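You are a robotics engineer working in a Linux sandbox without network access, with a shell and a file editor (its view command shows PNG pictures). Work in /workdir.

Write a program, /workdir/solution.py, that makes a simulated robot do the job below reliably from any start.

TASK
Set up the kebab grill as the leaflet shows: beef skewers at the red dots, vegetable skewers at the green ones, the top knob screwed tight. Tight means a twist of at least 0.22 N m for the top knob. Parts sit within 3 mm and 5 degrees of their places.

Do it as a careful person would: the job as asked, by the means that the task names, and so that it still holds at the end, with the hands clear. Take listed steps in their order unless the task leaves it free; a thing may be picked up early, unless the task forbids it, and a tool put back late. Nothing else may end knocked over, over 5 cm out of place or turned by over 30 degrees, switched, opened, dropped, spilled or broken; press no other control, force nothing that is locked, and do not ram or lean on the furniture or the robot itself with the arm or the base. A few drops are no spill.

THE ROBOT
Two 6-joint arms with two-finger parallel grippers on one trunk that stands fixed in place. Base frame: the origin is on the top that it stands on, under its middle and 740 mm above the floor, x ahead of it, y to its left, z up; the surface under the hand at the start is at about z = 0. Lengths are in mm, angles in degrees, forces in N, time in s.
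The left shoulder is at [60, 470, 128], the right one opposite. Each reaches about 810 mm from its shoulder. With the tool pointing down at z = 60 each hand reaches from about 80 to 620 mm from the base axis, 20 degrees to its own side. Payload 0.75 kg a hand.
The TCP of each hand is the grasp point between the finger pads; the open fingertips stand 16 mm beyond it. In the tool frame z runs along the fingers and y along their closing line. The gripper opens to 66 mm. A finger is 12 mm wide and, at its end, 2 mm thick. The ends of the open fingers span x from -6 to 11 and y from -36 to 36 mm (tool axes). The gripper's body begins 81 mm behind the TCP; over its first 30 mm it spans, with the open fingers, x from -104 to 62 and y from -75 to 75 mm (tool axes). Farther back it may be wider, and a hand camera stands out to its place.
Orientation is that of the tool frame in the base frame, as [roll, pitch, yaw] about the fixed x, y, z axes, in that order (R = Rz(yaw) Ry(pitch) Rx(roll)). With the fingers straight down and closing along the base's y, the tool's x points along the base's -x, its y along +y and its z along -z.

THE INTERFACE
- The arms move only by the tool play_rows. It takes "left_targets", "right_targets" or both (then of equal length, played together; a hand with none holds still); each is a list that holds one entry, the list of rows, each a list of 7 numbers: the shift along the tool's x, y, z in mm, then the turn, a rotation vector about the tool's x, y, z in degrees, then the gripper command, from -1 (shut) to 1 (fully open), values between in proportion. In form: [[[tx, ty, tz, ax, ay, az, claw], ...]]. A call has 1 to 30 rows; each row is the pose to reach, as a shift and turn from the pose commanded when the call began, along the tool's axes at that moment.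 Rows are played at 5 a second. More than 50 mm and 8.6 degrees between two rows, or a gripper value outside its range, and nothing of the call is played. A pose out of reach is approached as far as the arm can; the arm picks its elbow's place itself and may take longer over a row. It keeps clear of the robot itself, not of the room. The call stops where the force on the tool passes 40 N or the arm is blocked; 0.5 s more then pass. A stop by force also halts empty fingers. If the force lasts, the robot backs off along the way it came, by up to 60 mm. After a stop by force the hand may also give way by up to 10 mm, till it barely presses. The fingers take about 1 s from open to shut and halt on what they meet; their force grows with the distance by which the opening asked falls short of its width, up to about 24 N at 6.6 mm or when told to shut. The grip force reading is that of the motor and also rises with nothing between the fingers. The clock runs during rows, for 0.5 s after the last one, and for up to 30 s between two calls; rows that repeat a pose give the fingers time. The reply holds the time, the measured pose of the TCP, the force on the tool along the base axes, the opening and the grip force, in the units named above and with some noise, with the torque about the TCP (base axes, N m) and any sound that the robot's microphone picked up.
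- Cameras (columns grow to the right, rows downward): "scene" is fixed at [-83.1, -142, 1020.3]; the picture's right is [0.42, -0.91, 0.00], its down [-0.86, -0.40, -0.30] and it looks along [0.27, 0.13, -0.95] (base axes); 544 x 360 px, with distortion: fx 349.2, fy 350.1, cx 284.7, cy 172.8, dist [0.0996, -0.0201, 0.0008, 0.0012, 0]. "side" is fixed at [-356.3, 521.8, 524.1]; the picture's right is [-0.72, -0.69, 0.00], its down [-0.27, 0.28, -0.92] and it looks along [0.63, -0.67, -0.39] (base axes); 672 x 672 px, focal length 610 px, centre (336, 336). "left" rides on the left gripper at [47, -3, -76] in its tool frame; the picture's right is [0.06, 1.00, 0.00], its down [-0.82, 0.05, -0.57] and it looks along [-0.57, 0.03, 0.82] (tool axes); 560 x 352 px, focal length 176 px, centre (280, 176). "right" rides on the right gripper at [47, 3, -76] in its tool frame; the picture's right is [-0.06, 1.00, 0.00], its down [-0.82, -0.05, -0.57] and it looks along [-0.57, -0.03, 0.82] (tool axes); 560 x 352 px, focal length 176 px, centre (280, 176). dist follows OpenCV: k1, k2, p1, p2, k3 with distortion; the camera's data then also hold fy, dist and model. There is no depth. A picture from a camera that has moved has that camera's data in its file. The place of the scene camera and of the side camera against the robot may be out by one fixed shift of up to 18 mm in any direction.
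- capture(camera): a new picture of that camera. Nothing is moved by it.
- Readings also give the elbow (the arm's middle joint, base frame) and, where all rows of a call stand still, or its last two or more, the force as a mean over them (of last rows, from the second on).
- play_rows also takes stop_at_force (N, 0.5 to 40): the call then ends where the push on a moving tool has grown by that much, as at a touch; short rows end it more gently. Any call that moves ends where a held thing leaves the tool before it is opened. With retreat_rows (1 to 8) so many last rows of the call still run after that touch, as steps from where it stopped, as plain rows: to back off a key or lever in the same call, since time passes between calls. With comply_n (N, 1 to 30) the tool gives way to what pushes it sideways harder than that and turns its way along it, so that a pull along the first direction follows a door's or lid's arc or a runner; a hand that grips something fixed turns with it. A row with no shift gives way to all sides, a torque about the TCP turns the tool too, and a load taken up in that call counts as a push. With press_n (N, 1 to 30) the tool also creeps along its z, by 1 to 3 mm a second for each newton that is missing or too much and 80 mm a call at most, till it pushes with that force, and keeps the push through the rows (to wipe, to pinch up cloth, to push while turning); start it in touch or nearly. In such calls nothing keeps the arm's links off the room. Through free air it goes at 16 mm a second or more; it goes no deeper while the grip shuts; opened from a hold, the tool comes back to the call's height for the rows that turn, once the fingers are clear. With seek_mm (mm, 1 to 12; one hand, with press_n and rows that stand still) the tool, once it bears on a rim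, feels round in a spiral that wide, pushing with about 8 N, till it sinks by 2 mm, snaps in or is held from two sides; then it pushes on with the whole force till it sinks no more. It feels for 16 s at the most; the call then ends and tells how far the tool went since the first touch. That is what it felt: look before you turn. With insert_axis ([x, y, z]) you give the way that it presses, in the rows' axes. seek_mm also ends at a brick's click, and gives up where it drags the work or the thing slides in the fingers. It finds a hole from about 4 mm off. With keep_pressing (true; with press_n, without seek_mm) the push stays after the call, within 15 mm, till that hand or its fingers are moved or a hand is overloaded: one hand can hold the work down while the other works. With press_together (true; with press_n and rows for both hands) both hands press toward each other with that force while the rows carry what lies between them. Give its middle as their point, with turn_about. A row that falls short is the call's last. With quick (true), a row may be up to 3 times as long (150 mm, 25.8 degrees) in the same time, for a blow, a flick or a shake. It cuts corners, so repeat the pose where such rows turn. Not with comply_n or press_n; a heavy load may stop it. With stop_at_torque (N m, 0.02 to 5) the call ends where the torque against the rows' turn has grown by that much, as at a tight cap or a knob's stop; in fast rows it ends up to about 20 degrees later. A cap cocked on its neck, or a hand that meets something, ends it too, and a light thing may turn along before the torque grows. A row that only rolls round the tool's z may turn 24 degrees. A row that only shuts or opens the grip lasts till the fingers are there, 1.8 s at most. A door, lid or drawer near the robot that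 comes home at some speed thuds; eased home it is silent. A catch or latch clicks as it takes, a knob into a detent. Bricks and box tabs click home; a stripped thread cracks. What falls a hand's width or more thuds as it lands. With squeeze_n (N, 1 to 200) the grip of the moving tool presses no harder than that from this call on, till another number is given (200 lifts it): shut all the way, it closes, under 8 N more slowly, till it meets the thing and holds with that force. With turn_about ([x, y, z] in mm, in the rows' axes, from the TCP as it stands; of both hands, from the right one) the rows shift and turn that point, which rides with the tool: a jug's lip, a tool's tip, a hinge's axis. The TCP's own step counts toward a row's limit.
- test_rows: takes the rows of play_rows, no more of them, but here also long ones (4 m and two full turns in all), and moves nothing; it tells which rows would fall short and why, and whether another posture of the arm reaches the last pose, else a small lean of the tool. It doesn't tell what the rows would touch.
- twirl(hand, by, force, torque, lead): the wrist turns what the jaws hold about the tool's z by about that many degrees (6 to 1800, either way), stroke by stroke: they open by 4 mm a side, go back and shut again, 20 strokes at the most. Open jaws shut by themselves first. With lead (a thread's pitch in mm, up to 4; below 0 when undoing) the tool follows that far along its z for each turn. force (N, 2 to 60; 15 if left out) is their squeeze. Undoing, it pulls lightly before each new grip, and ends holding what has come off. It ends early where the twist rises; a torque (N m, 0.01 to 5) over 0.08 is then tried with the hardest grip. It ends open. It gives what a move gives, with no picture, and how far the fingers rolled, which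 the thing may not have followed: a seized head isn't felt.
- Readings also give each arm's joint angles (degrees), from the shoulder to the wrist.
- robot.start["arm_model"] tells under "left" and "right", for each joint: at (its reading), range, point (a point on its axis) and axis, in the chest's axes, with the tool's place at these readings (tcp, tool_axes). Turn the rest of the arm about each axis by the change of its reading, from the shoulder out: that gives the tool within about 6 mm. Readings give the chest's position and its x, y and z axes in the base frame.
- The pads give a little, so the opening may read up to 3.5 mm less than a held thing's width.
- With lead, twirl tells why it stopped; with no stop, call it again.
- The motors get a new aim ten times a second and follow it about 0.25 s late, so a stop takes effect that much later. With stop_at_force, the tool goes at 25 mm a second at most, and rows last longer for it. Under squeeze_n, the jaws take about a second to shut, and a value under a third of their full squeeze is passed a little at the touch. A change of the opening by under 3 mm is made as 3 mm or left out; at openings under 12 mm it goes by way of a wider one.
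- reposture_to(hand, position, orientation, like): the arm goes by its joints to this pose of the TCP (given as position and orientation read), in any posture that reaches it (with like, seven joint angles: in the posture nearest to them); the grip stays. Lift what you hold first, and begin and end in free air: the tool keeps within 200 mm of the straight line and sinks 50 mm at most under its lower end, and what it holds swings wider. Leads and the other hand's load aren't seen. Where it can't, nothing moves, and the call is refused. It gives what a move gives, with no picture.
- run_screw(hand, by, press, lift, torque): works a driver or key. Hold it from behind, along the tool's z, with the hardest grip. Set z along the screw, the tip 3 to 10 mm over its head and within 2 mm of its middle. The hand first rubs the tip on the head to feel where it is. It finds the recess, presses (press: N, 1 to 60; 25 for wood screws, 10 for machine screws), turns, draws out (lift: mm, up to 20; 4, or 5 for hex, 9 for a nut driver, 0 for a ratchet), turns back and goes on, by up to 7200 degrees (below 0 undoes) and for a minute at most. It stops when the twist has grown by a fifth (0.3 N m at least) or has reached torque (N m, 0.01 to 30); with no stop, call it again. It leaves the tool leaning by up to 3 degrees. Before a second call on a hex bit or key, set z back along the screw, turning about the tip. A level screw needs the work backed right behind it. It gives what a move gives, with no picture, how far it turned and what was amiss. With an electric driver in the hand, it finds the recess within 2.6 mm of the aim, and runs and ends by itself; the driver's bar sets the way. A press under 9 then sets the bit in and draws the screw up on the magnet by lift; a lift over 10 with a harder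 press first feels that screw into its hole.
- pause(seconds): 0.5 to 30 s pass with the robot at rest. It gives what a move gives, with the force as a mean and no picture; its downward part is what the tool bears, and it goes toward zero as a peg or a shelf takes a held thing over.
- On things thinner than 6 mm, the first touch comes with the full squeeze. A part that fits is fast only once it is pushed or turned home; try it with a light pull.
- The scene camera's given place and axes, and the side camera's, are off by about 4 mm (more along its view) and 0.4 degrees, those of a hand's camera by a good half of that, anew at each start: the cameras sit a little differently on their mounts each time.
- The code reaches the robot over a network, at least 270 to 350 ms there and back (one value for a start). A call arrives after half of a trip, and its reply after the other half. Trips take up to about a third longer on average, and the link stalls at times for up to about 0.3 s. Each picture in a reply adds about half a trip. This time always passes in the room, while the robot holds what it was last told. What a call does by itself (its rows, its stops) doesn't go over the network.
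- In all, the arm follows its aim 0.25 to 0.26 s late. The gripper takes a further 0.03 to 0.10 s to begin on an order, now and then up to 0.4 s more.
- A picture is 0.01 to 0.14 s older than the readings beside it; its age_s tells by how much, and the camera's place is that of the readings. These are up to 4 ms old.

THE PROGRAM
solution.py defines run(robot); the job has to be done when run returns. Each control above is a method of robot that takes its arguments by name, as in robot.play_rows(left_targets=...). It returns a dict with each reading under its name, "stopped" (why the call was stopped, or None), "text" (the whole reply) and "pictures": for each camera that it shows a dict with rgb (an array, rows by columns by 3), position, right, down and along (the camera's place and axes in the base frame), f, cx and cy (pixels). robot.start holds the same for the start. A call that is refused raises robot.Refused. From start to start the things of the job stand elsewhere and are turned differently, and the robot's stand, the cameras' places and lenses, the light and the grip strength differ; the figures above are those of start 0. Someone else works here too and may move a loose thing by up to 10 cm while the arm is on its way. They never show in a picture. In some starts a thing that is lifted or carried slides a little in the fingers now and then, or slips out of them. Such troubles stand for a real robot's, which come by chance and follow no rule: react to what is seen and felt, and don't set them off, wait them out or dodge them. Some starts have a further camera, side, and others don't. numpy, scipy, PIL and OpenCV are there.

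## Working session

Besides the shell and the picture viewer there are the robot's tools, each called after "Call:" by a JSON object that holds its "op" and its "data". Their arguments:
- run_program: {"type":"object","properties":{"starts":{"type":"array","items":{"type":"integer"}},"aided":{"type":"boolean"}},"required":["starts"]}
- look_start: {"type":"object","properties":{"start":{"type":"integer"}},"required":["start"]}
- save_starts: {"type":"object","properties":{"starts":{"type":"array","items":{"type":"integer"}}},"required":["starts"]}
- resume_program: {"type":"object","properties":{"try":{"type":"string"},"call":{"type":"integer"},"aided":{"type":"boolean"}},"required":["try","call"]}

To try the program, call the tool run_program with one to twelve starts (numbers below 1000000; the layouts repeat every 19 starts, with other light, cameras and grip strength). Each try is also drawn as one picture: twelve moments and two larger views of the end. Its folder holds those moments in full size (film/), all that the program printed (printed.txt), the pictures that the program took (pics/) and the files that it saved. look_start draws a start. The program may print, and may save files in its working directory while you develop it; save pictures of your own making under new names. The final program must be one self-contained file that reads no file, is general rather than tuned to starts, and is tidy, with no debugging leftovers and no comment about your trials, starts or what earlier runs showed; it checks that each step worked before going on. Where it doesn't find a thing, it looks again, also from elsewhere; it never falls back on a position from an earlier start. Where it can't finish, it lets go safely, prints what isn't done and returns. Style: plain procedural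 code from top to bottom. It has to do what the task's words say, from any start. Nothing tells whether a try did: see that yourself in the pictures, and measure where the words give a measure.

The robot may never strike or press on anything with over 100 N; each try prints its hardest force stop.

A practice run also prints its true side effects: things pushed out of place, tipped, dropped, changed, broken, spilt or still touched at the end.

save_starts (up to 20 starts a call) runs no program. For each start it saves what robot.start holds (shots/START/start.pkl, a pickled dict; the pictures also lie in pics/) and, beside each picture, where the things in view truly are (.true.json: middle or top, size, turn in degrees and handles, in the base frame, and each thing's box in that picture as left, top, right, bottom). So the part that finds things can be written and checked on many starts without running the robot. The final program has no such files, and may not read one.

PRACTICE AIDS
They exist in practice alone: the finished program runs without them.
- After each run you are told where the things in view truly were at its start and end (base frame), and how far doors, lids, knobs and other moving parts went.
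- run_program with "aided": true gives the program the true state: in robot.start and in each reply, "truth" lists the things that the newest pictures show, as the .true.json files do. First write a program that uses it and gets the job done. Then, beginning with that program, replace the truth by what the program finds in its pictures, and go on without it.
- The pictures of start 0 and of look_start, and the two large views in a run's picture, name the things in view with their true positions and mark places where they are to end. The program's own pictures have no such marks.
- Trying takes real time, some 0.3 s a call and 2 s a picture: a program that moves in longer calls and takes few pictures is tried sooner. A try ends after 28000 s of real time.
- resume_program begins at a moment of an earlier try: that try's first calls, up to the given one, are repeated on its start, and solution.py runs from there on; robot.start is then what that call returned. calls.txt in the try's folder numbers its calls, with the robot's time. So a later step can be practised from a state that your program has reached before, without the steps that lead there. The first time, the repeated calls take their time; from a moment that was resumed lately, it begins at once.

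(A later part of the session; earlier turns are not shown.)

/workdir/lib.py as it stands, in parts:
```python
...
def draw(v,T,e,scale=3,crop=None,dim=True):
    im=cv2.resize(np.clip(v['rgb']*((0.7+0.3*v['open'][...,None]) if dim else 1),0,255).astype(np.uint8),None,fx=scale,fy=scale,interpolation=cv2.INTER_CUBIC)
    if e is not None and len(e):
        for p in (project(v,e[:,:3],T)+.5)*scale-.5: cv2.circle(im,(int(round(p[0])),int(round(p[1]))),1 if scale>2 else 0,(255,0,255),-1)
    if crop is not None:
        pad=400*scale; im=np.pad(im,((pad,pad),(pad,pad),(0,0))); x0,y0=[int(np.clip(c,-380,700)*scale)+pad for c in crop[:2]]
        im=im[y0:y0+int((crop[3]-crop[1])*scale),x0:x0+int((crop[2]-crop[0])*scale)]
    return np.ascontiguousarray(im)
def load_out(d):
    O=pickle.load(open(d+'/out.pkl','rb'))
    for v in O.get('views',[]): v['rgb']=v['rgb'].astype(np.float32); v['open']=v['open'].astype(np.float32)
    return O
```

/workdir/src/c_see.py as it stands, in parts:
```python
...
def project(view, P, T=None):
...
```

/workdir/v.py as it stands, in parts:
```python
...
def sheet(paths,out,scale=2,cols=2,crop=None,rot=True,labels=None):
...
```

```bash
cd /workdir && cat src/c_see.py src/d_move.py
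```

```text
# ---------------------------------------------------------------- pictures and edge fitting

RED, LIGHT, COOL = np.array([1.0, -1, 0]), np.array([0.3, 0.4, 0.3]), np.array([-1.0, 0, 1])


def make_view(picture):
    u, _, vt = np.linalg.svd(np.array([picture["right"], picture["down"], picture["along"]], float).T)
    rgb = np.asarray(picture["rgb"], np.float32)
    return {"rgb": rgb, "T": frame(picture["position"], u @ vt), "dist": picture.get("dist"),
            "f": np.array([picture["f"], picture.get("fy", picture["f"])]),
            "c": np.array([picture["cx"], picture["cy"]]) - 0.5, "open": np.ones(rgb.shape[:2], np.float32)}


def project(view, P, T=None):
    T = view["T"] if T is None else T
    C = (np.asarray(P, float) - T[:3, 3]) @ T[:3, :3]
    n = np.clip(C[..., :2] / np.maximum(C[..., 2:], 1e-3), -30, 30)
    if view["dist"] is not None:
        k1, k2, p1, p2, k3 = view["dist"]
        x, y = n[..., 0], n[..., 1]
        r = np.minimum(x * x + y * y, 1.9)
        g = 1 + r * (k1 + r * (k2 + r * k3))
        n = np.stack([x * g + 2 * p1 * x * y + p2 * (r + 2 * x * x), y * g + p1 * (r + 2 * y * y) + 2 * p2 * x * y], -1)
    return n * view["f"] + view["c"]


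def sample(image, uv):
    flat = uv.reshape(-1, 2).astype(np.float32)
    padded = np.concatenate([flat, np.zeros((1024 - len(flat) % 1024, 2), np.float32)]).reshape(-1, 1024, 2)
    values = cv2.remap(image, padded, None, cv2.INTER_LINEAR, borderMode=cv2.BORDER_CONSTANT)
    return values.reshape((-1,) + image.shape[2:])[:len(flat)].reshape(uv.shape[:-1] + image.shape[2:])


def cover(view, P, grow=2, T=None):
    """Marks what lies behind the convex hull of the points as unseen."""
    hull = cv2.convexHull(np.round(project(view, P, T)).astype(np.int32))
    cv2.fillConvexPoly(view["open"], hull, 0)
    cv2.polylines(view["open"], [hull], True, 0, 2 * grow + 1)


def cover_fingers(view, mount, opening):
    for s in (-1, 1):
        rings = [[[x, s * (opening / 2 + y), z] for x in (-w, w) for y in (0, t)]
                 for z, w, t in ((16, 6, 2), (-46, 30, 26), (-66, 22, 26))]
        cover(view, rings[0] + rings[1], 4, mount)
        cover(view, rings[1] + rings[2], 8, mount)


def unblocked(eye, P, rows):
    """Whether the sight lines to the points miss the upright cylinders."""
    rows = np.asarray(rows, float).reshape(-1, 5)
    d, o = (P - eye)[:, None], eye[:2] - rows[:, :2]
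    a, b = (d[..., :2] ** 2).sum(-1) + 1e-9, (d[..., :2] * o).sum(-1)
    square = b * b - a * ((o * o).sum(-1) - rows[:, 2] ** 2)
    root, dz = np.sqrt(np.maximum(square, 0)), np.where(np.abs(d[..., 2]) < 1e-6, 1e-6, d[..., 2])
    t0, t1 = (rows[:, 3] - eye[2]) / dz, (rows[:, 4] - eye[2]) / dz
    enter = np.maximum(np.maximum((-b - root) / a, np.minimum(t0, t1)), 0)
    leave = np.minimum(np.minimum((-b + root) / a, np.maximum(t0, t1)), 1)
    return ~((square > 0) & ((leave - enter) * norm(d, axis=-1) > 1.5)).any(1)


def ring(r, z, n, colour=None, at=(0, 0), side=0, eye=None):
    """Edge points of a level circle as rows of place, tangent, outward direction and the colour that falls outward."""
    a = (np.arange(n) + 0.5) * 2 * np.pi / n
    rows = np.hstack([polar(r, a, z) + [at[0], at[1], 0], polar(1, a + np.pi / 2), polar(1, a),
                      np.tile(np.zeros(3) if colour is None else colour, (n, 1))])
    return rows[side * ((eye - rows[:, :3]) * rows[:, 6:9]).sum(1) > 0] if side else rows


def flanks(r, z0, z1, n, eye, colour=None, at=(0, 0)):
    """Edge points on the two outlines of an upright cylinder, as seen from the eye."""
    d = eye[:2] - at
    a = np.repeat(bearing(d) + np.array([-1, 1]) * np.arccos(min(r / norm(d), 1)), n)
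    return np.hstack([polar(r, a, np.tile(np.linspace(z0, z1, n), 2)) + [at[0], at[1], 0], np.tile(UP, (2 * n, 1)), polar(1, a),
                      np.tile(np.zeros(3) if colour is None else colour, (2 * n, 1))])


def edge_profiles(view, T, edges, reach):
    """Picture places, outward normals and edge strength along these normals; T is the camera in the edges' frame."""
    uv, ahead, outside = project(view, edges[:, :3] + 0.2 * np.stack([0 * edges[:, :3], edges[:, 3:6], edges[:, 6:9]]), T)
    along = unit(ahead - uv)
    normal = along[:, ::-1] * [1, -1]
    normal *= np.where(((outside - uv) * normal).sum(1) < 0, -1, 1)[:, None]
    steps = np.arange(-reach - 1, reach + 1.1, 0.5)
    line = uv[:, None] + steps[:, None] * normal[:, None]
    profile = sum(sample(view["rgb"], line + k * along[:, None]) for k in (-0.8, 0, 0.8)) / 3
    fall = profile[:, :-2] - profile[:, 2:]
    strength = np.where(edges[:, 9:].any(1)[:, None], (fall * edges[:, None, 9:]).sum(-1), norm(fall, axis=-1) / 1.7)
    return uv, normal, strength * (ndimage.minimum_filter1d(sample(view["open"], line), 5)[:, 1:-1] > 0.99)


def find_edges(view, T, edges, reach, least=3.0):
    """The edges that were found, where they are in the picture, their normals and weights."""
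    uv, normal, strength = edge_profiles(view, T, edges, reach)
    steps = np.arange(-reach - 0.5, reach + 0.6, 0.5)
    mid, low, high = strength[:, 1:-1], strength[:, :-2], strength[:, 2:]
    peaks = np.where((mid >= low) & (mid > high) & (low != 0) & (high != 0), mid, 0)
    k = np.argmax(peaks * np.exp(-0.5 * (steps[1:-1] / (0.7 * reach)) ** 2), 1)
    i = np.arange(len(k))
    offset = steps[1:-1][k] + 0.25 * (low - high)[i, k] / np.minimum((low + high - 2 * mid)[i, k], -1e-6)
    good = peaks[i, k] > least
    return edges[good], (uv + offset[:, None] * normal)[good], normal[good], np.minimum(peaks[i, k] / (4 * least), 1)[good]


def fit(shots, x0, spread, reaches=(3, 2, 1.5, 1.5), noise=0.35):
    """Fits x so that model edges meet those of the pictures.

    A shot is a view, a function of x that gives the camera in the model's frame, and a function of that camera
    that gives the edges. Returns x, its information matrix, the share of the edges that agree, and their number."""
    x, spread = np.array(x0, float), np.array(spread, float)
    for reach in reaches:
        found, total = [], 0
        for view, camera, model in shots:
            edges = model(camera(x))
            edges = edges[sample(view["open"], project(view, edges[:, :3], camera(x))) > 0.99]
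            total += len(edges)
            if len(edges):
                found.append((view, camera) + find_edges(view, camera(x), edges, reach))
        if sum(len(f[2]) for f in found) < 6:
            return x, np.zeros((len(x), len(x))), 0.0, 0
        weight = np.concatenate([f[5] for f in found])

        def miss(x):
            return np.concatenate([((project(v, e[:, :3], camera(x)) - uv) * n).sum(1) for v, camera, e, uv, n, _ in found])

        r = miss(x)
        J = np.stack([(miss(x + step) - r) * 100 for step in np.diag(spread / 100)], 1)
        u = np.zeros(len(x))
        for _ in range(6):
            w = weight / (1 + ((r + J @ u) / (0.3 * reach)) ** 2) ** 2 / noise ** 2
            H = (J.T * w) @ J
            u = -np.linalg.solve(H + np.eye(len(x)), J.T @ (w * r) + (x - x0) / spread)
        x = x + u * spread
    agree = int((np.abs(miss(x)) < 0.7).sum())
    return x, H / np.outer(spread, spread), agree / total, agree


def best_shift(view, T, edges, reach):
    """The shift of the picture, in pixels, at which it shows most of the edges, and how well it shows them."""
    edges = edges[sample(view["open"], project(view, edges[:, :3], T)) > 0.99]
    if len(edges) < 6:
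        return np.zeros(2), 0.0
    uv, normal, _ = edge_profiles(view, T, edges, 0)
    smooth = cv2.GaussianBlur(view["rgb"], (0, 0), 1.2)
    slope = np.stack([cv2.Sobel(smooth, -1, 1, 0), cv2.Sobel(smooth, -1, 0, 1)], -1) / -8
    slope = np.pad(slope * view["open"][..., None, None], ((reach, reach), (reach, reach), (0, 0), (0, 0)))
    score = np.zeros((2 * reach + 1, 2 * reach + 1))
    for (u, v), n, colour in zip(np.round(uv).astype(int), normal, edges[:, 9:]):
        fall = slope[v:v + 2 * reach + 1, u:u + 2 * reach + 1] @ n
        s = np.maximum(fall @ colour, 0) if colour.any() else norm(fall, axis=-1) / 1.7
        score += s / (s + 6)
    return np.array(np.unravel_index(np.argmax(score), score.shape))[::-1] - reach, score.max() / len(edges)


def swing(view, T, point, shift):
    """The small turn of the camera that moves the point by that shift in the picture."""
    uv = project(view, point, T)
    a, b = (unit(np.r_[(p - view["c"]) / view["f"], 1]) for p in (uv, uv + shift))
    return np.cross(b, a)
# ---------------------------------------------------------------- moving

bot = {}
FULL = 66.0
PARK = {"left": rad([10, -45, 105, 0, 95, 0]), "right": rad([-10, -45, 105, 0, 95, 0])}
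GIVE = rad([0, 0.18, 0.19, 0.85, 0.55, 0])
STICK = rad([0.25, 0.22, 0.42, 0.15, 0.08, 0.25])


def trouble(why):
    raise RuntimeError(why)


def note_reply(reply):
    bot["reply"] = reply
    for h, arm in arms.items():
        arm["q"] = ik(h, read_pose(reply, h)) + arm["offset"]
        arm["T"] = fk(h, arm["q"])
        arm["opening"] = reply[h + "_opening"]


def call(name, **arguments):
    reply = getattr(bot["robot"], name)(**arguments)
    note_reply(reply)
    return reply


def weight_torques(h, q):
    elbow, wrist, _, _, _, R = chain(h, q)
    masses = ((0.8, 0.35 * SHOULDER[h] + 0.65 * elbow, 2), (0.32, 0.67 * elbow + 0.33 * wrist, 3),
              (0.41, 0.15 * elbow + 0.85 * wrist, 4), (0.67, wrist + 98 * R[:, 2] - 8 * R[:, 0], 6))
    return sum(-0.00981 * m * jacobian(h, q, p)[2] * (np.arange(6) < n) for m, p, n in masses)


def motor_aim(h, q):
    """What the motors must be told for the joints to get to q, against sag and friction."""
    arm = arms[h]
    arm["way"] = np.clip(arm["way"] + (q - arm["goal"]) / rad(0.12), -1, 1)
    arm["goal"] = q
    load = weight_torques(h, q)
    return q - arm["offset"] - GIVE * load + arm["way"] * (STICK + [0, rad(0.065) * abs(load[1]), 0, 0, 0, 0]) + arm["trim"]


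def play(h, qs, opening=None, **options):
    """Plays joint angles as rows; the grip goes to the opening, or stays."""
    arm = arms[h]
    arm["grip"] = arm["grip"] if opening is None else float(np.clip(2 * opening / FULL - 1, -1, 1))
    poses = fk(h, np.array([motor_aim(h, q) for q in qs]))
    steps = inv(arm["told"]) @ poses
    rows = np.c_[steps[:, :3, 3], deg(rotvec(steps[:, :3, :3])), np.full(len(steps), arm["grip"])]
    reply = call("play_rows", **{h + "_targets": [rows.tolist()]}, **options)
    arm["told"] = poses[-1]
    if reply["stopped"]:
        forget_aim(h)
    return reply["stopped"]


def forget_aim(h):
    """After a stop the motors' aim is known only roughly."""
    arm = arms[h]
    arm.update(goal=arm["q"], way=np.zeros(6), trim=np.zeros(6), sure=False)
    arm["told"] = fk(h, motor_aim(h, arm["q"]))


def renew_aim(h):
    """Gives the motors a known aim where the arm stands, which must be in free air."""
    forget_aim(h)
    T = arms[h]["told"]
    call("reposture_to", hand=h, position=T[:3, 3].tolist(),
         orientation=Rotation.from_matrix(T[:3, :3]).as_euler("xyz", degrees=True).tolist())
    arms[h]["sure"] = True


def follow(h, path, pace=1.0, **options):
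    """Moves along rows of joint angles, with soft starts and stops; returns why it was stopped, if it was."""
    T = fk(h, path)
    cost = np.maximum.reduce([norm(np.diff(T[:, :3, 3], axis=0), axis=1) / 33, np.abs(np.diff(path, axis=0)).max(1) / rad(8),
                              norm(rotvec(np.swapaxes(T[:-1, :3, :3], 1, 2) @ T[1:, :3, :3]), axis=1) / rad(6.2)])
    s = np.r_[0, np.cumsum(cost / pace + 1e-9)]
    calls = int(np.ceil(s[-1] / 25))
    for i in range(calls):
        length = s[-1] / calls
        n = int(np.ceil(length)) + (2 if length > 1.5 else 0)
        w = np.minimum(np.minimum(np.arange(n), np.arange(n)[::-1]) + 1, 3)
        t = (i + np.cumsum(w) / w.sum()) * length
        stopped = play(h, np.stack([np.interp(t, s, path[:, j]) for j in range(6)], 1), **options)
        if stopped:
            return stopped
    return None


def line(h, A, B, step=4.0):
    """Joint angles along the straight way between two tool poses."""
    spin = rotvec(B[:3, :3] @ A[:3, :3].T)
    t = np.linspace(0, 1, int(max(norm(B[:3, 3] - A[:3, 3]), 150 * norm(spin)) / step) + 2)[:, None]
    return ik(h, frame(A[:3, 3] + t * (B[:3, 3] - A[:3, 3]), Rotation.from_rotvec(t * spin).as_matrix() @ A[:3, :3]))


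def glide(h, T, pace=0.4, **options):
    return follow(h, line(h, fk(h, arms[h]["goal"]), T), pace, **options)


def raised(T, dz):
    return frame([0, 0, dz]) @ T


def miss_at(h, point):
    """How far a point of the tool is from where it was sent."""
    return apply(fk(h, arms[h]["goal"]), point) - apply(arms[h]["T"], point)


def trim_wrist(h, point, gain=0.7):
    """Has the next rows cancel the level miss of a point of the tool, mostly by the wrist, whose joints stick least."""
    arm = arms[h]
    ease = np.array([0.12, 0.05, 0.05, 1, 1, 0.3])
    J = jacobian(h, arm["q"], apply(arm["T"], point))
    J = np.vstack([J[:2], 0.1 * J[2:3], 25 * J[3:]]) * ease
    arm["trim"] = arm["trim"] + gain * ease * np.linalg.solve(J.T @ J + 400 * np.eye(6), J[:2].T @ miss_at(h, point)[:2])


def settle(h, point=(0, 0, 0), within=1.0, tries=5):
    """Repeats the aim with corrections till a point of the tool is where it was sent."""
    arm = arms[h]
    for _ in range(tries):
        miss, lag = miss_at(h, point), arm["goal"] - arm["q"]
        if norm(miss[:2]) < within and abs(miss[2]) < 1.5 * within + 0.5:
            return True
        if norm(miss[:2]) > 3 or abs(miss[2]) > 1.5 * within + 0.5:
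            far = np.abs(lag) > rad(0.15)
            arm["way"] = np.where(far, np.sign(lag), arm["way"])
            arm["trim"] = np.clip(arm["trim"] + 0.8 * lag * far, -0.04, 0.04)
        else:
            trim_wrist(h, point)
        if play(h, [arm["goal"]]):
            return False
    return False


def travel(h, q, margin=20.0, level=False):
    """Moves to the joint angles on a clear path; False if there is none."""
    arm = arms[h]
    if not arm["sure"]:
        renew_aim(h)
    path = level_path(h, fk(h, q), margin) if level else free_path(h, q, margin)
    if path is None:
        return False
    arm["trim"] = np.zeros(6)
    stopped = follow(h, path, 0.7 if len(arm["load"]) else 1.0)
    if stopped:
        trouble("a move was stopped: " + str(stopped))
    return True


def set_grip(h, opening, rows=3, **options):
    return play(h, [arms[h]["goal"]] * rows, opening, **options)


def park(h):
    if np.abs(arms[h]["goal"] - PARK[h]).max() > 0.02 and not (travel(h, PARK[h], 25) or travel(h, PARK[h], 10)):
        trouble("the %s arm has no clear way back" % h)


def look(camera):
    """A new picture; that of a hand comes with the hand's pose and with the fingers marked as unseen."""
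    view = make_view(bot["robot"].capture(camera=camera)["pictures"][camera])
    if camera in HANDS:
        arm = arms[camera]
        view.update(hand=camera, read=ik(camera, view["T"] @ inv(arm["given mount"])))
        place_view(view)
        cover_fingers(view, arm["mount"], arm["opening"])
    return view


def place_view(view):
    arm = arms[view["hand"]]
    view["tool"] = fk(view["hand"], view["read"] + arm["offset"])
    view["T"] = view["tool"] @ arm["mount"]


def viewpoints(h, target, eyes, rolls, dip=14.0):
    """Joint angles that put the hand's camera at the eyes, with the target in the open part of the picture."""
    ahead = unit(target - eyes)
    R = turn(2, bearing(ahead)) @ turn(1, np.arccos(ahead[:, 2])) @ turn(2, rolls) @ turn(0, rad(-dip))
    return ik(h, frame(eyes, R) @ inv(arms[h]["mount"]))


def wake(robot):
    bot["robot"] = robot
    for h, arm in arms.items():
        mount = inv(read_pose(robot.start, h)) @ make_view(robot.start["pictures"][h])["T"]
        arm.update({"given mount": mount, "mount": mount, "offset": np.zeros(6), "load": np.zeros((0, 4)), "grip": 1.0})
    note_reply(robot.start)
    for h in HANDS:
        forget_aim(h)
```

```bash
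cd /workdir && cat src/e_cal.py src/f_survey.py src/x_data.py
```

```text
# ---------------------------------------------------------------- the base, and setting the arms right against it

PLATE, RIM, DOTS, PEGS, POST_TOP, STUD_TOP = 46.0, 101.0, 93.9, 64.0, 220.0, 254.0
grill = {"T": np.eye(4), "on": {"post": [[0, 0, 12, 0, POST_TOP]]}}


def base_edges(T, dots=True):
    eye = T[:3, 3]
    edges = [ring(RIM + 0.2, PLATE, 90, LIGHT, side=1, eye=eye), ring(RIM - 0.3, PLATE, 90, 0.7 * COOL + 0.6 * LIGHT, side=-1, eye=eye)]
    if len(grill["on"]) == 1:
        edges += [flanks(12, 60, 205, 12, eye), ring(12, PLATE, 16, side=1, eye=eye)]
    if dots:
        edges += [ring(5.4, PLATE, 14, RED * (1.5 if k % 2 else -1.5), polar(DOTS, k * np.pi / 3)) for k in range(6)]
    edges = np.vstack(edges)
    return edges[unblocked(eye, edges[:, :3], np.vstack(list(grill["on"].values())) - [0, 0, 0.2, 0, 0])]


def dot_angle(view, T):
    """How far the green dots are turned from the base's x axis."""
    a = rad(np.arange(360))
    uv = project(view, polar(np.array([[DOTS - 2], [DOTS], [DOTS + 2]]), a, PLATE), T)
    seen = sample(view["open"], uv) > 0.99
    red = sample(view["rgb"], uv) @ RED
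    red = np.clip((red - np.median(red[seen] if seen.any() else 0)) * seen, -25, 25).sum(0).reshape(3, 120).sum(0)
    return wrap(rad(np.argmax(ndimage.uniform_filter1d(np.roll(red, 60) - red, 6, mode="wrap"))), rad(120))


def sight_base(view, rough):
    """The camera's pose against the base and how sure it is, from one picture; None if the base isn't seen."""
    start, middle, best = inv(grill["T"]) @ view["T"], np.array([0, 0, PLATE]), (0.55, None)
    spread = [15, 15, 15, 0.08, 0.08, 0.08]
    for roll in rad([0, -4, 4, -8, 8] if rough else [0]):
        T = start
        if rough:
            T = T @ nudge(np.r_[0, 0, 0, roll * unit(apply(inv(T), middle))])
            T = T @ nudge(np.r_[0, 0, 0, swing(view, T, middle, best_shift(view, T, base_edges(T, False), 36)[0])])
            T = T @ nudge(fit([(view, lambda x: T @ nudge(x), lambda C: base_edges(C, False))], np.zeros(6), spread, (8, 6, 4, 3, 2))[0])
            T = frame(R=turn(2, -dot_angle(view, T))) @ T
        x, H, share, _ = fit([(view, lambda x: T @ nudge(x), base_edges)], np.zeros(6), spread)
        if share > best[0]:
            doubt = 2 * np.linalg.inv(H + np.diag(np.power(spread, -2.0))) + np.diag([0.09] * 3 + [2e-6] * 3)
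            best = (share, (T @ nudge(x), np.linalg.inv(np.linalg.cholesky(doubt))))
        if share > 0.75:
            break
    return best[1]


def solve_arms(views, guess):
    """Joint offsets, camera mounts and the base's place that fit all sights of the base; returns the misfit of each."""
    spread = np.r_[25, 25, 3, 2.0, np.tile(np.r_[rad([1.5, 0.5, 0.6, 3, 3, 3]), 2, 2, 2, rad([0.25] * 3)], 2)]

    def unpack(u):
        x = u * spread
        return guess @ nudge(np.r_[x[:3], 0, 0, x[3]]), {
            h: (p[:6], arms[h]["given mount"] @ nudge(p[6:])) for h, p in zip(HANDS, x[4:].reshape(2, 12))}

    def misfit(u):
        B, own = unpack(u)
        E = np.array([inv(B @ v["sight"][0]) @ fk(v["hand"], v["read"] + own[v["hand"]][0]) @ own[v["hand"]][1] for v in views])
        return np.einsum("kij,kj->ki", np.array([v["sight"][1] for v in views]), np.c_[E[:, :3, 3], rotvec(E[:, :3, :3])])

    u = least_squares(lambda u: np.r_[misfit(u).ravel(), u], np.zeros(28), max_nfev=8).x
    u = least_squares(lambda u: np.r_[misfit(u).ravel(), u], u, loss="soft_l1", f_scale=2, max_nfev=12).x
    grill["T"], own = unpack(u)
    for h, (offset, mount) in own.items():
        arms[h]["goal"] = arms[h]["goal"] + offset - arms[h]["offset"]
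        arms[h].update(offset=offset, mount=mount)
    for view in views:
        place_view(view)
    return np.sqrt((misfit(u) ** 2).mean(1))


def mark_base(room=0.0):
    rows = np.array([[0, 0, 103, 0, PLATE], [0, 0, 4, 0, STUD_TOP]] + [[*polar(PEGS, k * np.pi / 3)[:2], 4, 0, PLATE + 13] for k in range(6)], float)
    for name, group in [("base", rows), *grill["on"].items()]:
        group = np.array(group, float)
        posts[name] = np.c_[apply(grill["T"], group[:, :3] * [1, 1, 0])[:, :2], group[:, 2] + room, group[:, 3:] + grill["T"][2, 3]]


def calibrate(count=7):
    """Looks at the base from many sides with both hands, to learn where the hands truly are."""
    views, guess = [], grill["T"]
    for h in HANDS:
        taken = []
        for attempt in range(count + 6):
            sure = len(taken) >= 3
            middle = apply(grill["T"], [0, 0, PLATE + 25])
            eyes = middle + polar(dice.uniform(50, 230, 400), dice.uniform(-np.pi, np.pi, 400), dice.uniform(130 if sure else 230, 330, 400))
            qs = viewpoints(h, middle, eyes, dice.uniform(-np.pi, np.pi, 400))
            qs = qs[clearance(h, qs) > (28 if sure else 36)]
            if not len(qs):
                continue
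            novelty = norm((qs[:, None] - np.array(taken or [arms[h]["q"]])) * [2, 1.5, 1.5, 1, 1.5, 0.5], axis=-1).min(1)
            q = qs[np.argmax(novelty) if taken else np.argmin(novelty)]
            if not travel(h, q, 24 if sure else 30):
                continue
            view = look(h)
            view["sight"] = sight_base(view, True)
            if view["sight"] is not None:
                taken.append(q)
                views.append(view)
                solve_arms(views, guess)
                note_reply(bot["reply"])
                mark_base(0 if len(views) > 2 else 15)
            if len(taken) == count:
                break
        if len(taken) < 4:
            trouble("the %s hand's camera doesn't find the base" % h)
        park(h)
    for view in views:
        view["sight"] = sight_base(view, False) or view["sight"]
    solve_arms(views, guess)
    note_reply(bot["reply"])
    mark_base()
    return views


# ---------------------------------------------------------------- survey of the table from above

CELL = 2.5
GRID = np.stack(np.meshgrid(np.arange(-100, 760, CELL), np.arange(-560, 560, CELL), [0.0], indexing="ij"), -1)[:, :, 0]
PATCH = np.stack(np.meshgrid(*[np.arange(-50, 51) * CELL] * 2, indexing="ij"), -1)
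RACK = np.array([[i * 62.0, j * 62.0, 0] for i in (-1, 0, 1) for j in (-0.5, 0.5)])


def add_shades(view):
    """Adds maps of how grey, light, red and green each pixel is against the wood of the table."""
    logs = np.log(view["rgb"] + 6)
    warm, plum, light = logs @ [1, 0, -1], logs @ [1, -2, 1], logs.mean(-1)
    table = GRID[(GRID[..., 0] > 0) & (GRID[..., 0] < 560) & (np.abs(GRID[..., 1]) < 400)][::7]
    uv = project(view, table)
    wood = sample(np.dstack([warm, plum, light]).astype(np.float32), uv[sample(view["open"], uv) > 0.99])
    wood = np.median(wood[wood[:, 0] >= np.percentile(wood[:, 0], 45)], 0)
    view["shades"] = np.dstack([np.clip((wood[0] - warm - 0.04) / 0.28, 0, 1), np.clip(light - wood[2], -1, 1),
                                np.clip((plum - wood[1] - 0.15) / 0.4, 0, 1), np.clip((wood[1] - plum - 0.15) / 0.3, 0, 1)]).astype(np.float32)
    return view


def from_above(view, z):
    return sample(view["shades"], project(view, GRID + [0, 0, z]))


def band(r0, r1, at=(0, 0)):
    r = norm(PATCH - at, axis=-1)
    return np.clip(np.minimum(r - r0 if r0 else CELL, r1 - r) / CELL + 0.5, 0, 1)


def mean_in(image, mask):
    return cv2.filter2D(image, -1, (mask / mask.sum()).astype(np.float32), borderType=cv2.BORDER_REPLICATE)


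def peaks(score, least, apart, count):
    """Places and heights of the best peaks of a score map."""
    score, found = score.copy(), []
    while len(found) < count and score.max() > least:
        at = GRID.reshape(-1, 3)[np.argmax(score)]
        found.append((at, float(score.max())))
        score[norm(GRID - at, axis=-1) < apart] = -9
    return found


def spot_base(view):
    top = from_above(view, PLATE)
    both = top[..., 0] + top[..., 1]
    found = peaks(np.minimum(mean_in(top[..., 0], band(60, 97)), mean_in(both, band(85, 99)) - mean_in(both, band(104, 116))), 0.45, 200, 1)
    return found[0][0] if found else None


def star_mask(yaw, grow):
    mask = band(0, 12 + grow)
    for a in yaw + np.arange(6) * np.pi / 3:
        along, across = PATCH @ [np.cos(a), np.sin(a)], PATCH @ [-np.sin(a), np.cos(a)]
        spoke = np.clip((2.5 + grow - np.abs(across)) / CELL + 0.5, 0, 1) * (along > 0) * (along < PEGS - 9)
        mask = np.maximum.reduce([mask, spoke, band(max(8 - grow, 0), 11 + grow, polar(PEGS, a)[:2])])
    return mask


def part_scores(view):
    """For each kind of part, how well it would explain the picture at each place, and its best turn there."""
    grey, light = np.moveaxis(from_above(view, 12)[..., :2], -1, 0)
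    body, hole, round_it = mean_in(grey, band(15, 25)), mean_in(grey, band(0, 8)), mean_in(grey, band(31, 40))
    scores = {"cup": np.minimum(body, hole + 0.1) - round_it,
              "collar": body - round_it - 0.8 * hole + 0.4 * mean_in(light, band(15, 25)),
              "knob": np.minimum(mean_in(grey, band(0, 14)) - mean_in(grey, band(21, 29)), -1.3 * mean_in(light, band(0, 6)))}
    wires = [from_above(view, z)[..., 0] for z in (163, 120, 80, 40)]
    edge = [mean_in(g, band(20, 24)) - mean_in(g, band(27, 31)) for g in wires]
    scores["guard"] = np.minimum(2 * edge[0] - 0.8 * mean_in(wires[0], band(0, 15)), 6 * np.mean(edge[1:], 0) + 0.1)
    turns = {}
    grey = from_above(view, 4)[..., 0]
    yaws = rad(np.arange(0, 60, 4))
    stars = np.array([mean_in(grey, star_mask(a, 0)) - 1.5 * mean_in(grey, band(0, 82) * (1 - star_mask(a, 5))) for a in yaws])
    scores["star"], turns["star"] = stars.max(0), yaws[stars.argmax(0)]
    return scores, turns


def skewer_scores(view):
    """How well a beef or a vegetable skewer, standing at each place, would explain the picture."""
    return np.mean([from_above(view, z)[..., 2:] for z in np.arange(50, 195, 12)], 0)


def spot_rack(view):
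    food = skewer_scores(view).max(-1)
    food = mean_in(food, band(0, 6)) - 0.7 * mean_in(food, band(22, 34))
    yaws = rad(np.arange(0, 180, 3))
    racks = np.array([mean_in(food, sum(band(0, 3, p[:2]) for p in RACK @ turn(2, a).T)) for a in yaws])
    found = peaks(racks.max(0), 0.12, 200, 1)
    return frame(found[0][0], turn(2, yaws[np.argmax(racks.max((1, 2)))])) if found else None


def spot_leaflet(view):
    """The middle of the leaflet's foot, with x into the leaflet, and the foot's length; None if it isn't seen."""
    top = from_above(view, 5)
    paper = (cv2.GaussianBlur(top[..., 0], (0, 0), 1) > 0.4) & (GRID[..., 0] > 380) & (GRID[..., 0] < 680)
    paper |= (top[..., 2:].max(-1) > 0.2) | (top[..., 1] < -0.5)
    paper = ndimage.binary_opening(ndimage.binary_fill_holes(paper & (GRID[..., 0] > 380)), np.ones((27, 45)))
    labels, n = ndimage.label(paper & (np.abs(GRID[..., 1]) < 480))
    if not n:
        return None
    paper = labels == 1 + np.argmax(np.bincount(labels.ravel())[1:])
    columns = np.flatnonzero(paper.any(0))
    foot = GRID[paper.argmax(0)[columns], columns]
    foot = foot[foot[:, 0] < np.percentile(foot[:, 0], 20) + 25]
    slope, x = np.polyfit(foot[:, 1], foot[:, 0], 1)
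    y = (foot[0, 1] + foot[-1, 1]) / 2
    return frame([x + slope * y, y, 0], turn(2, -np.arctan(slope))), foot[-1, 1] - foot[0, 1]


import pickle, time
OUT={}
def run(robot):
    try: main(robot)
    finally:
        for v in OUT.get('views',[]): v['rgb']=v['rgb'].astype(np.uint8); v.pop('shades',None); v['open']=v['open'].astype(np.uint8)
        OUT['arms']=arms; OUT['grill']=grill; pickle.dump(OUT,open('out.pkl','wb'))
def main(robot):
    t0=time.time(); wake(robot); OUT['views']=V=[]; OUT['truth']=robot.start.get('truth')
    posts['mast']=[[0,0,55,0,110],[-20,0,45,0,250],[-60,0,45,200,400],[-110,0,50,350,600]]
    slabs['leaflet']=(frame([440,-170,0],turn(1,rad(28)))@frame([100,0,160]),np.array([100,280,170]))
    slabs['wall']=(frame([800,0,0]),np.array([180,2000,2000]))
    slabs['kit']=(frame([450,750,0]),np.array([250,300,220]))
    slabs['unknown']=(frame([380,0,0]),np.array([320,320,205]))
    for h in HANDS:
        renew_aim(h); T=arms[h]['T']; a=bearing(T[:3,3]-SHOULDER[h])
        glide(h,frame(T[:3,3]+polar(-45,a,60),turn(2,a)@turn(1,rad(-12))@turn(2,-a)@T[:3,:3]),1.0)
    slabs['post']=(frame([275,40,0]),np.array([70,90,260]))
    for h in HANDS: park(h)
    v=add_shades(look('scene')); V.append(v)
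    at=spot_base(v); grill['T']=frame(at); del slabs['post']; mark_base(25)
    L=spot_leaflet(v); slabs['unknown']=(frame([380,0,0]),np.array([280,300,165])); posts['rack']=[[*p[:2],35,0,205] for p in apply(spot_rack(v),RACK)]
    slabs['leaflet']=(L[0]@frame([-25,0,0],turn(1,rad(28)))@frame([100,0,160]),np.array([100,L[1]/2+30,170]))
    views=calibrate(7); V+=views
    print('cal',time.time()-t0,len(views),grill['T'][:3,3].round(1),at,[deg(arms[h]['offset']).round(1) for h in HANDS])
    v['T'][:2,3]+=grill['T'][:2,3]-at[:2]
    S,_=part_scores(v); shift=grill['T'][:2,3]-[t['centre'][:2] for t in OUT['truth'] if 'base' in t['name']][0]
    things={}
    for i,t in enumerate(OUT['truth']):
        x,y=t['centre'][:2]+shift
        if 'base' not in t['name']: posts[i]=[[x,y,max(t['size'][:2])/2+3,0,t['foot_top_z'][1]]]; things.setdefault(t['name'],[]).append(np.array([x,y,t['centre'][2]]))
    k=[p for p,s in peaks(S['knob'],.2,40,4) if p[1]<250 and p[0]>100]
    if k: things['knob']=[k[0]+[0,0,8]]
    if len(OUT['truth'])>=15: del slabs['unknown'],posts['rack']
    print({k:len(x) for k,x in things.items()}); OUT['things']=things
    for name,ps in things.items():
        p=ps[0]; h='left' if p[1]>60 else 'right'; far=1.35 if 'guard' in name or 'skewer' in name else 1
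        for lo,hi in ((10,30),(45,65)):
            el=rad(dice.uniform(lo,hi,600)); d=dice.uniform(125,150,600)*far if 'unknown' not in slabs else dice.uniform(330,380,600)
            qs=viewpoints(h,p,p+polar(d*np.sin(el),dice.uniform(-np.pi,np.pi,600),d*np.cos(el)),dice.uniform(-np.pi,np.pi,600),10)
            qs=qs[clearance(h,qs)>14]
            if len(qs) and travel(h,qs[np.argmin(norm((qs-arms[h]['q'])*LEVERS,axis=1))],20):
                e0=miss_at(h,(0,0,0)); n0=bot['reply']['clock']; ok=settle(h)
                w=look(h); w.update(name=name,p=p); V.append(w); OUT.setdefault('settle',[]).append((e0,ok,bot['reply']['clock']-n0,miss_at(h,(0,0,0))))
        park(h) if name in ('knob',) or 'skewer' in name or 'star' in name else None
    print('real',time.time()-t0)
```

```bash
cd /workdir && cat lib.py fake.py v.py mk.sh t19.py t17.py
```

```text
import glob,pickle,sys,time
exec(''.join(open(f).read() for f in sorted(glob.glob('/workdir/src/[a-h]_*.py'))))
from v import sheet
np.set_printoptions(precision=2,suppress=True,linewidth=200)
def draw(v,T,e,scale=3,crop=None,dim=True):
    im=cv2.resize(np.clip(v['rgb']*((0.7+0.3*v['open'][...,None]) if dim else 1),0,255).astype(np.uint8),None,fx=scale,fy=scale,interpolation=cv2.INTER_CUBIC)
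    if e is not None and len(e):
        for p in (project(v,e[:,:3],T)+.5)*scale-.5: cv2.circle(im,(int(round(p[0])),int(round(p[1]))),1 if scale>2 else 0,(255,0,255),-1)
    if crop is not None:
        pad=400*scale; im=np.pad(im,((pad,pad),(pad,pad),(0,0))); x0,y0=[int(np.clip(c,-380,700)*scale)+pad for c in crop[:2]]
        im=im[y0:y0+int((crop[3]-crop[1])*scale),x0:x0+int((crop[2]-crop[0])*scale)]
    return np.ascontiguousarray(im)
def load_out(d):
    O=pickle.load(open(d+'/out.pkl','rb'))
    for v in O.get('views',[]): v['rgb']=v['rgb'].astype(np.float32); v['open']=v['open'].astype(np.float32)
    return O
# offline robot: perfect joints, checks the row limits; pictures are blank
import json
def truth(s):
    th={}
    for f in glob.glob('/workdir/shots/%d/pics/*.true.json'%(s%19)):
        for t in json.load(open(f))['things']: th[(t['name'],tuple(t['centre']))]=t
    return list(th.values())
class Fake:
    class Refused(Exception): pass
    def __init__(s,n,scene=None):
        s.start=pickle.load(open('/workdir/shots/%d/start.pkl'%n,'rb')); s.start['truth']=truth(n); s.scene=scene
        s.cmd={h:read_pose(s.start,h) for h in HANDS}; s.mount={h:inv(s.cmd[h])@make_view(s.start['pictures'][h])['T'] for h in HANDS}
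        s.open={h:66. for h in HANDS}; s.clock=0; s.calls=0; s.pics=0; s.width={h:0 for h in HANDS}; s.way={h:np.zeros(6) for h in HANDS}
        s.q={h:ik(h,s.cmd[h]) for h in HANDS}
    def step(s,h,T):
        qc=ik(h,T); assert norm(fk(h,qc)[:3,3]-T[:3,3])<0.1,'out of reach'
        assert np.abs(qc-s.q[h]).max()<0.5,'jump'
        g=weight_torques(h,qc); c=qc+GIVE*g; b=STICK+[0,rad(.065)*abs(g[1]),0,0,0,0]; s.q[h]=np.clip(s.q[h],c-b,c+b)
    def reply(s):
        r={'clock':s.clock,'stopped':None,'text':''}; s.calls+=1
        for h in HANDS:
            T=fk(h,s.q[h]); r.update({h+'_position':T[:3,3].tolist(),h+'_orientation':Rotation.from_matrix(T[:3,:3]).as_euler('xyz',degrees=True).tolist(),h+'_opening':max(s.open[h],s.width[h]),h+'_force':[0,0,0],h+'_moment':[0,0,0],h+'_grasp_force':0})
        return r
    def play_rows(s,left_targets=None,right_targets=None,**k):
        for h,t in (('left',left_targets),('right',right_targets)):
            if t is None: continue
            rows=np.array(t[0]); assert 1<=len(rows)<=30,len(rows); prev=s.cmd[h]
            for r in rows:
                T=s.cmd[h]@frame(r[:3],Rotation.from_rotvec(rad(r[3:6])).as_matrix()); D=inv(prev)@T; w=deg(rotvec(D[:3,:3]))
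                assert norm(D[:3,3])<=50 and norm(w)<=8.6 and -1<=r[6]<=1,('row too long',norm(D[:3,3]),w)
                prev=T; s.step(h,T)
            s.cmd[h]=prev; s.open[h]=(rows[-1,6]+1)*33; s.clock+=.2*len(rows)+.9
        return s.reply()
    def reposture_to(s,hand,position,orientation):
        s.cmd[hand]=frame(position,Rotation.from_euler('xyz',orientation,degrees=True).as_matrix()); s.step(hand,s.cmd[hand]); s.clock+=1.7
        return s.reply()
    def pause(s,seconds): s.clock+=seconds; return s.reply()
    def capture(s,camera):
        p=dict(s.start['pictures'][camera]); s.pics+=1
        if camera in HANDS:
            T=fk(camera,s.q[camera])@s.mount[camera]; p.update(position=T[:3,3],right=T[:3,0],down=T[:3,1],along=T[:3,2])
        elif s.scene is not None: p=s.scene
        return {'pictures':{camera:p}}
import sys
from PIL import Image, ImageDraw
def sheet(paths,out,scale=2,cols=2,crop=None,rot=True,labels=None):
    ims=[]
    for k,p in enumerate(paths):
        im=Image.open(p).convert('RGB') if isinstance(p,str) else Image.fromarray(p)
        c=crop[k] if isinstance(crop,list) else crop
        if c: im=im.crop(c)
        if rot and (not isinstance(p,str) or 'left' in p or 'right' in p): im=im.rotate(180)
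        im=im.resize((int(im.width*scale),int(im.height*scale)),Image.BICUBIC)
        ImageDraw.Draw(im).text((3,3),labels[k] if labels else (p.split('/')[-1] if isinstance(p,str) else str(k)),fill=(255,255,0),font_size=14)
        ims.append(im)
    w=max(i.width for i in ims);h=max(i.height for i in ims)
    W=Image.new('RGB',(w*min(cols,len(ims)),h*((len(ims)+cols-1)//cols)))
    for i,im in enumerate(ims): W.paste(im,((i%cols)*w,(i//cols)*h))
    W.save(out)
#!/bin/bash
cd /workdir && cat src/[a-h]_*.py "$@" > solution.py && python -c "import ast;ast.parse(open('solution.py').read())" && wc -l solution.py
exec(open('lib.py').read()); exec(open('fake.py').read()); exec(open('src/x_data.py').read())
s=int(sys.argv[1])
LOG=pickle.load(open('runs/004_start%d/log.pkl'%s,'rb'))
R=Fake(s,[o for n,k,o,c in LOG if n=='capture' and k['camera']=='scene'][0]['pictures']['scene'])
def sight_base(view,rough): return (inv(grill['T'])@view['T'],np.diag([3,3,3,500,500,500.]))
try: main(R)
finally:
    h='left'; middle = apply(grill["T"], [0, 0, PLATE + 25])
    eyes = middle + polar(dice.uniform(50, 230, 400), dice.uniform(-np.pi, np.pi, 400), dice.uniform(230, 330, 400))
    qs = viewpoints(h, middle, eyes, dice.uniform(-np.pi, np.pi, 400)); print(np.sort(clearance(h,qs))[::-1][:200:8],R.calls,R.pics,R.clock)
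exec(open('lib.py').read())
import json
def truth(s):
    th={}
    for f in glob.glob('/workdir/shots/%d/pics/*.true.json'%(s%19)):
        for t in json.load(open(f))['things']: th[(t['name'],tuple(t['centre']))]=t
    return list(th.values())
if __name__=='__main__':
  for s in (1,4,6):
    LOG=pickle.load(open('runs/004_start%d/log.pkl'%s,'rb'))
    v=add_shades(make_view([o for n,k,o,c in LOG if n=='capture' and k['camera']=='scene'][0]['pictures']['scene']))
    t0=time.time(); b=spot_base(v); S,Y=part_scores(v); R=spot_rack(v); L=spot_leaflet(v)
    print(s,b,time.time()-t0,R[:2,3],L[0][:2,3],L[1],[(t['name'][-6:],t['centre'][:2]) for t in truth(s)])
    for k in S: print(k,[(*p[:2].tolist(),round(x,2)) for p,x in peaks(S[k],0.05,40,9 if k=='cup' else 4)])
```

View /workdir/start0/pics/000_side.png

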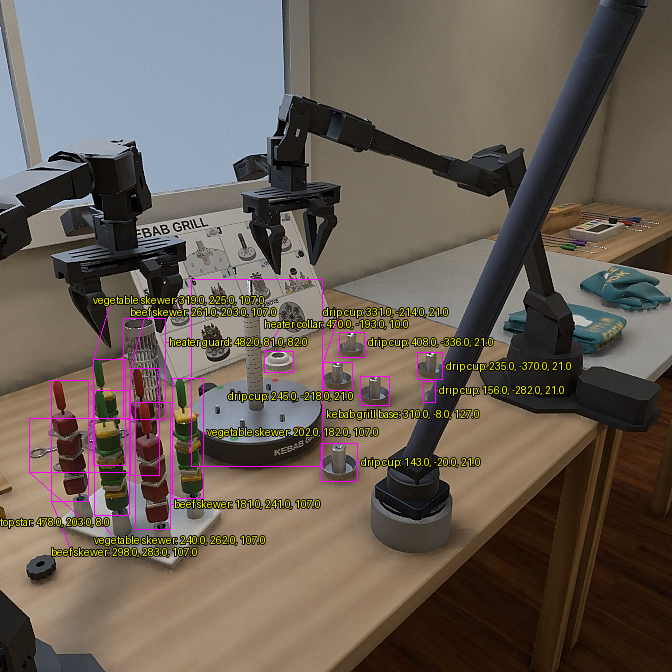

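```bash
cd /workdir && cat t22.py && ls view | head -80 && python - <<'E'
exec(open('lib.py').read())
for s in (0,9,12,13):
    O=load_out('runs/006_start%d'%s)
    print(s,len(O['views']),[(i,v.get('name','')[-8:],v.get('hand','')[:1]) for i,v in enumerate(O['views']) if 'name' in v])
E
```

```text
exec(open('lib.py').read())
OS=[load_out('runs/006_start%d'%s) for s in (0,12,13)]
def dims(name,model,D0,sd,scale=4,r=55,yaw0=None,show=(0,1,2,3,4,5)):
    inst=[[v for v in O['views'] if v.get('name')==name] for O in OS]; keys=list(D0); D=np.array([D0[k] for k in keys],float); n=len(D)
    X=np.array([[*vs[0]['p'][:2],O['grill']['T'][2,3],(yaw0[i] if yaw0 else 0)] for i,(vs,O) in enumerate(zip(inst,OS))]); x0=np.r_[D,X.ravel()]; x=x0.copy()
    sig=np.r_[[sd.get(k,2) for k in keys],np.tile([3,3,3,.05 if yaw0 else 1e-3],3)]
    def EP(x,i,v):
        p=x[n+4*i:n+4*i+4]; T=inv(frame(p[:3],turn(2,p[3])))@v['T']; return T,model(dict(zip(keys,x[:n])),T[:3,3])
    for reach in (6,5,4,3,2,1.5,1.5):
        A=np.diag(sig**-2.); b=(x-x0)/sig**2; rs=[]
        for i,vs in enumerate(inst):
            for v in vs:
                T,(e,ok)=EP(x,i,v); ok=ok&(sample(v['open'],project(v,e[:,:3],T))>.99); f,uv,nn,w=find_edges(v,T,e[ok],reach)
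                idx=np.flatnonzero(ok)[[int(np.flatnonzero((e[ok][:,:9]==p).all(1))[0]) for p in f[:,:9]]]
                def m(x): T,(e,_)=EP(x,i,v); return ((project(v,e[idx,:3],T)-uv)*nn).sum(1)
                r0=m(x); J=np.stack([(m(x+d)-r0)/1e-4 for d in np.eye(len(x))*1e-4],1); w=w/(1+(r0/(.3*reach))**2)**2/.4**2
                A+=(J.T*w)@J; b+=J.T@(w*r0); rs.append((np.abs(r0)<.7).sum()/ok.sum())
        x=x-np.linalg.solve(A,b)
    print(name,{k:round(float(a),1) for k,a in zip(keys,x)},np.array(rs),(x-x0)[n:].round(1))
    ims=[]
    for i,vs in enumerate(inst):
        for v in vs:
            T,(e,ok)=EP(x,i,v); c=project(v,v['p']); ims.append(cv2.resize(draw(v,T,e[ok],scale,(c[0]-r,c[1]-r,c[0]+r,c[1]+r),False),(400,400),interpolation=cv2.INTER_AREA))
    return [ims[i] for i in show if i<len(ims)]
def pack(eye,rings,sides,blocks):
    E=[];ok=[]
    for r,z,n,side,*at in rings:
        e=ring(r,z,n,None,at[0] if at else (0,0)); E.append(e); ok.append(side*((eye-e[:,:3])*e[:,6:9]).sum(1)>0 if side else np.ones(n,bool))
    for r,z0,z1,n in sides: E.append(flanks(r,z0,z1,n,eye)); ok.append(np.ones(2*n,bool))
    E=np.vstack(E); return E,np.concatenate(ok)&unblocked(eye,E[:,:3],blocks)
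if __name__=='__main__':
  ims=[]
  ims+=dims('heater collar',lambda d,eye:pack(eye,[(d['rf'],d['zf'],40,0),(d['rb'],d['zb'],30,0),(d['ri'],d['zb'],24,0),(d['rf'],d['z0'],40,1),(d['rb2'],d['zf'],30,1)],[],[[0,0,d['rb']-.5,0,d['zb']-.5]]),dict(rf=28,zf=10,rb=16,zb=20,ri=12.7,z0=0,rb2=17.5),{},show=(0,1,3,5))
  ims+=dims('drip cup',lambda d,eye:pack(eye,[(d['ro'],d['zr'],44,0),(d['rs'],d['zs'],20,0),(d['rc'],d['zs'],12,0),(d['rb'],d['zb'],40,-1)],[(d['rs2'],15,38,6)],[[0,0,7.5,0,41]]),dict(ro=25,zr=12,rs=8,zs=42,rc=4.3,rb=19,zb=2,rs2=8.5),{},show=(0,1,3,5))
  ims+=dims('knob',lambda d,eye:pack(eye,[(d['rt'],d['zt'],30,0),(d['ro'],d['zo'],36,-1),(d['ro'],d['z0'],36,1)],[(d['ro'],2,12,4)],[[0,0,10,0,10]]),dict(rt=14,zt=18,ro=16.5,zo=15,z0=0),{},show=(0,1,3,5))
  ims+=dims('heater guard',lambda d,eye:pack(eye,[(d['ro'],d['zt'],44,0),(d['ri'],d['zt'],44,0),(d['ro'],d['zb'],44,1),(d['ro'],d['z0'],30,1),(d['ro'],d['z1'],30,1)],[(d['ro'],146,162,4),(d['rw'],20,140,12)],[[0,0,1,0,1]]),dict(ro=23,ri=21,zt=164,zb=144,z0=0,z1=12,rw=23),{'z1':5,'zb':5},3,95,show=(0,1,2,3))
  sheet(ims,'view/a.png',1,4)
a.png
b.png
c.png
d.png
m0.png
m1.png
m2.png
0 29 [(15, 'r collar', 'r'), (16, 'r collar', 'r'), (17, 'er guard', 'l'), (18, 'er guard', 'l'), (19, 'drip cup', 'r'), (20, 'drip cup', 'r'), (21, 'f skewer', 'l'), (22, 'f skewer', 'l'), (23, 'e skewer', 'l'), (24, 'e skewer', 'l'), (25, 'top star', 'l'), (26, 'top star', 'l'), (27, 'knob', 'r'), (28, 'knob', 'r')]
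9 16 [(15, 'r collar', 'r')]
12 29 [(15, 'r collar', 'r'), (16, 'r collar', 'r'), (17, 'er guard', 'l'), (18, 'er guard', 'l'), (19, 'drip cup', 'r'), (20, 'drip cup', 'r'), (21, 'f skewer', 'l'), (22, 'f skewer', 'l'), (23, 'e skewer', 'l'), (24, 'e skewer', 'l'), (25, 'top star', 'l'), (26, 'top star', 'l'), (27, 'knob', 'r'), (28, 'knob', 'r')]
13 29 [(15, 'r collar', 'r'), (16, 'r collar', 'r'), (17, 'er guard', 'r'), (18, 'er guard', 'r'), (19, 'drip cup', 'r'), (20, 'drip cup', 'r'), (21, 'f skewer', 'l'), (22, 'f skewer', 'l'), (23, 'e skewer', 'l'), (24, 'e skewer', 'l'), (25, 'top star', 'l'), (26, 'top star', 'l'), (27, 'knob', 'r'), (28, 'knob', 'r')]
```

```bash
cd /workdir && python - <<'E'
exec(open('lib.py').read())
O=load_out('runs/006_start12')
ims=[];lab=[]
for v in O['views']:
    if 'name' in v:
        c=project(v,v['p']); r=60 if ('cup' in v['name'] or 'collar' in v['name'] or 'knob' in v['name']) else 110
        ims.append(cv2.resize(draw(v,v['T'],None,3,(c[0]-r,c[1]-r,c[0]+r,c[1]+r),False),(330,330),interpolation=cv2.INTER_AREA)); lab.append(v['name'])
sheet(ims,'view/a.png',1,5,labels=lab)
E
```

```text
(no output)
```

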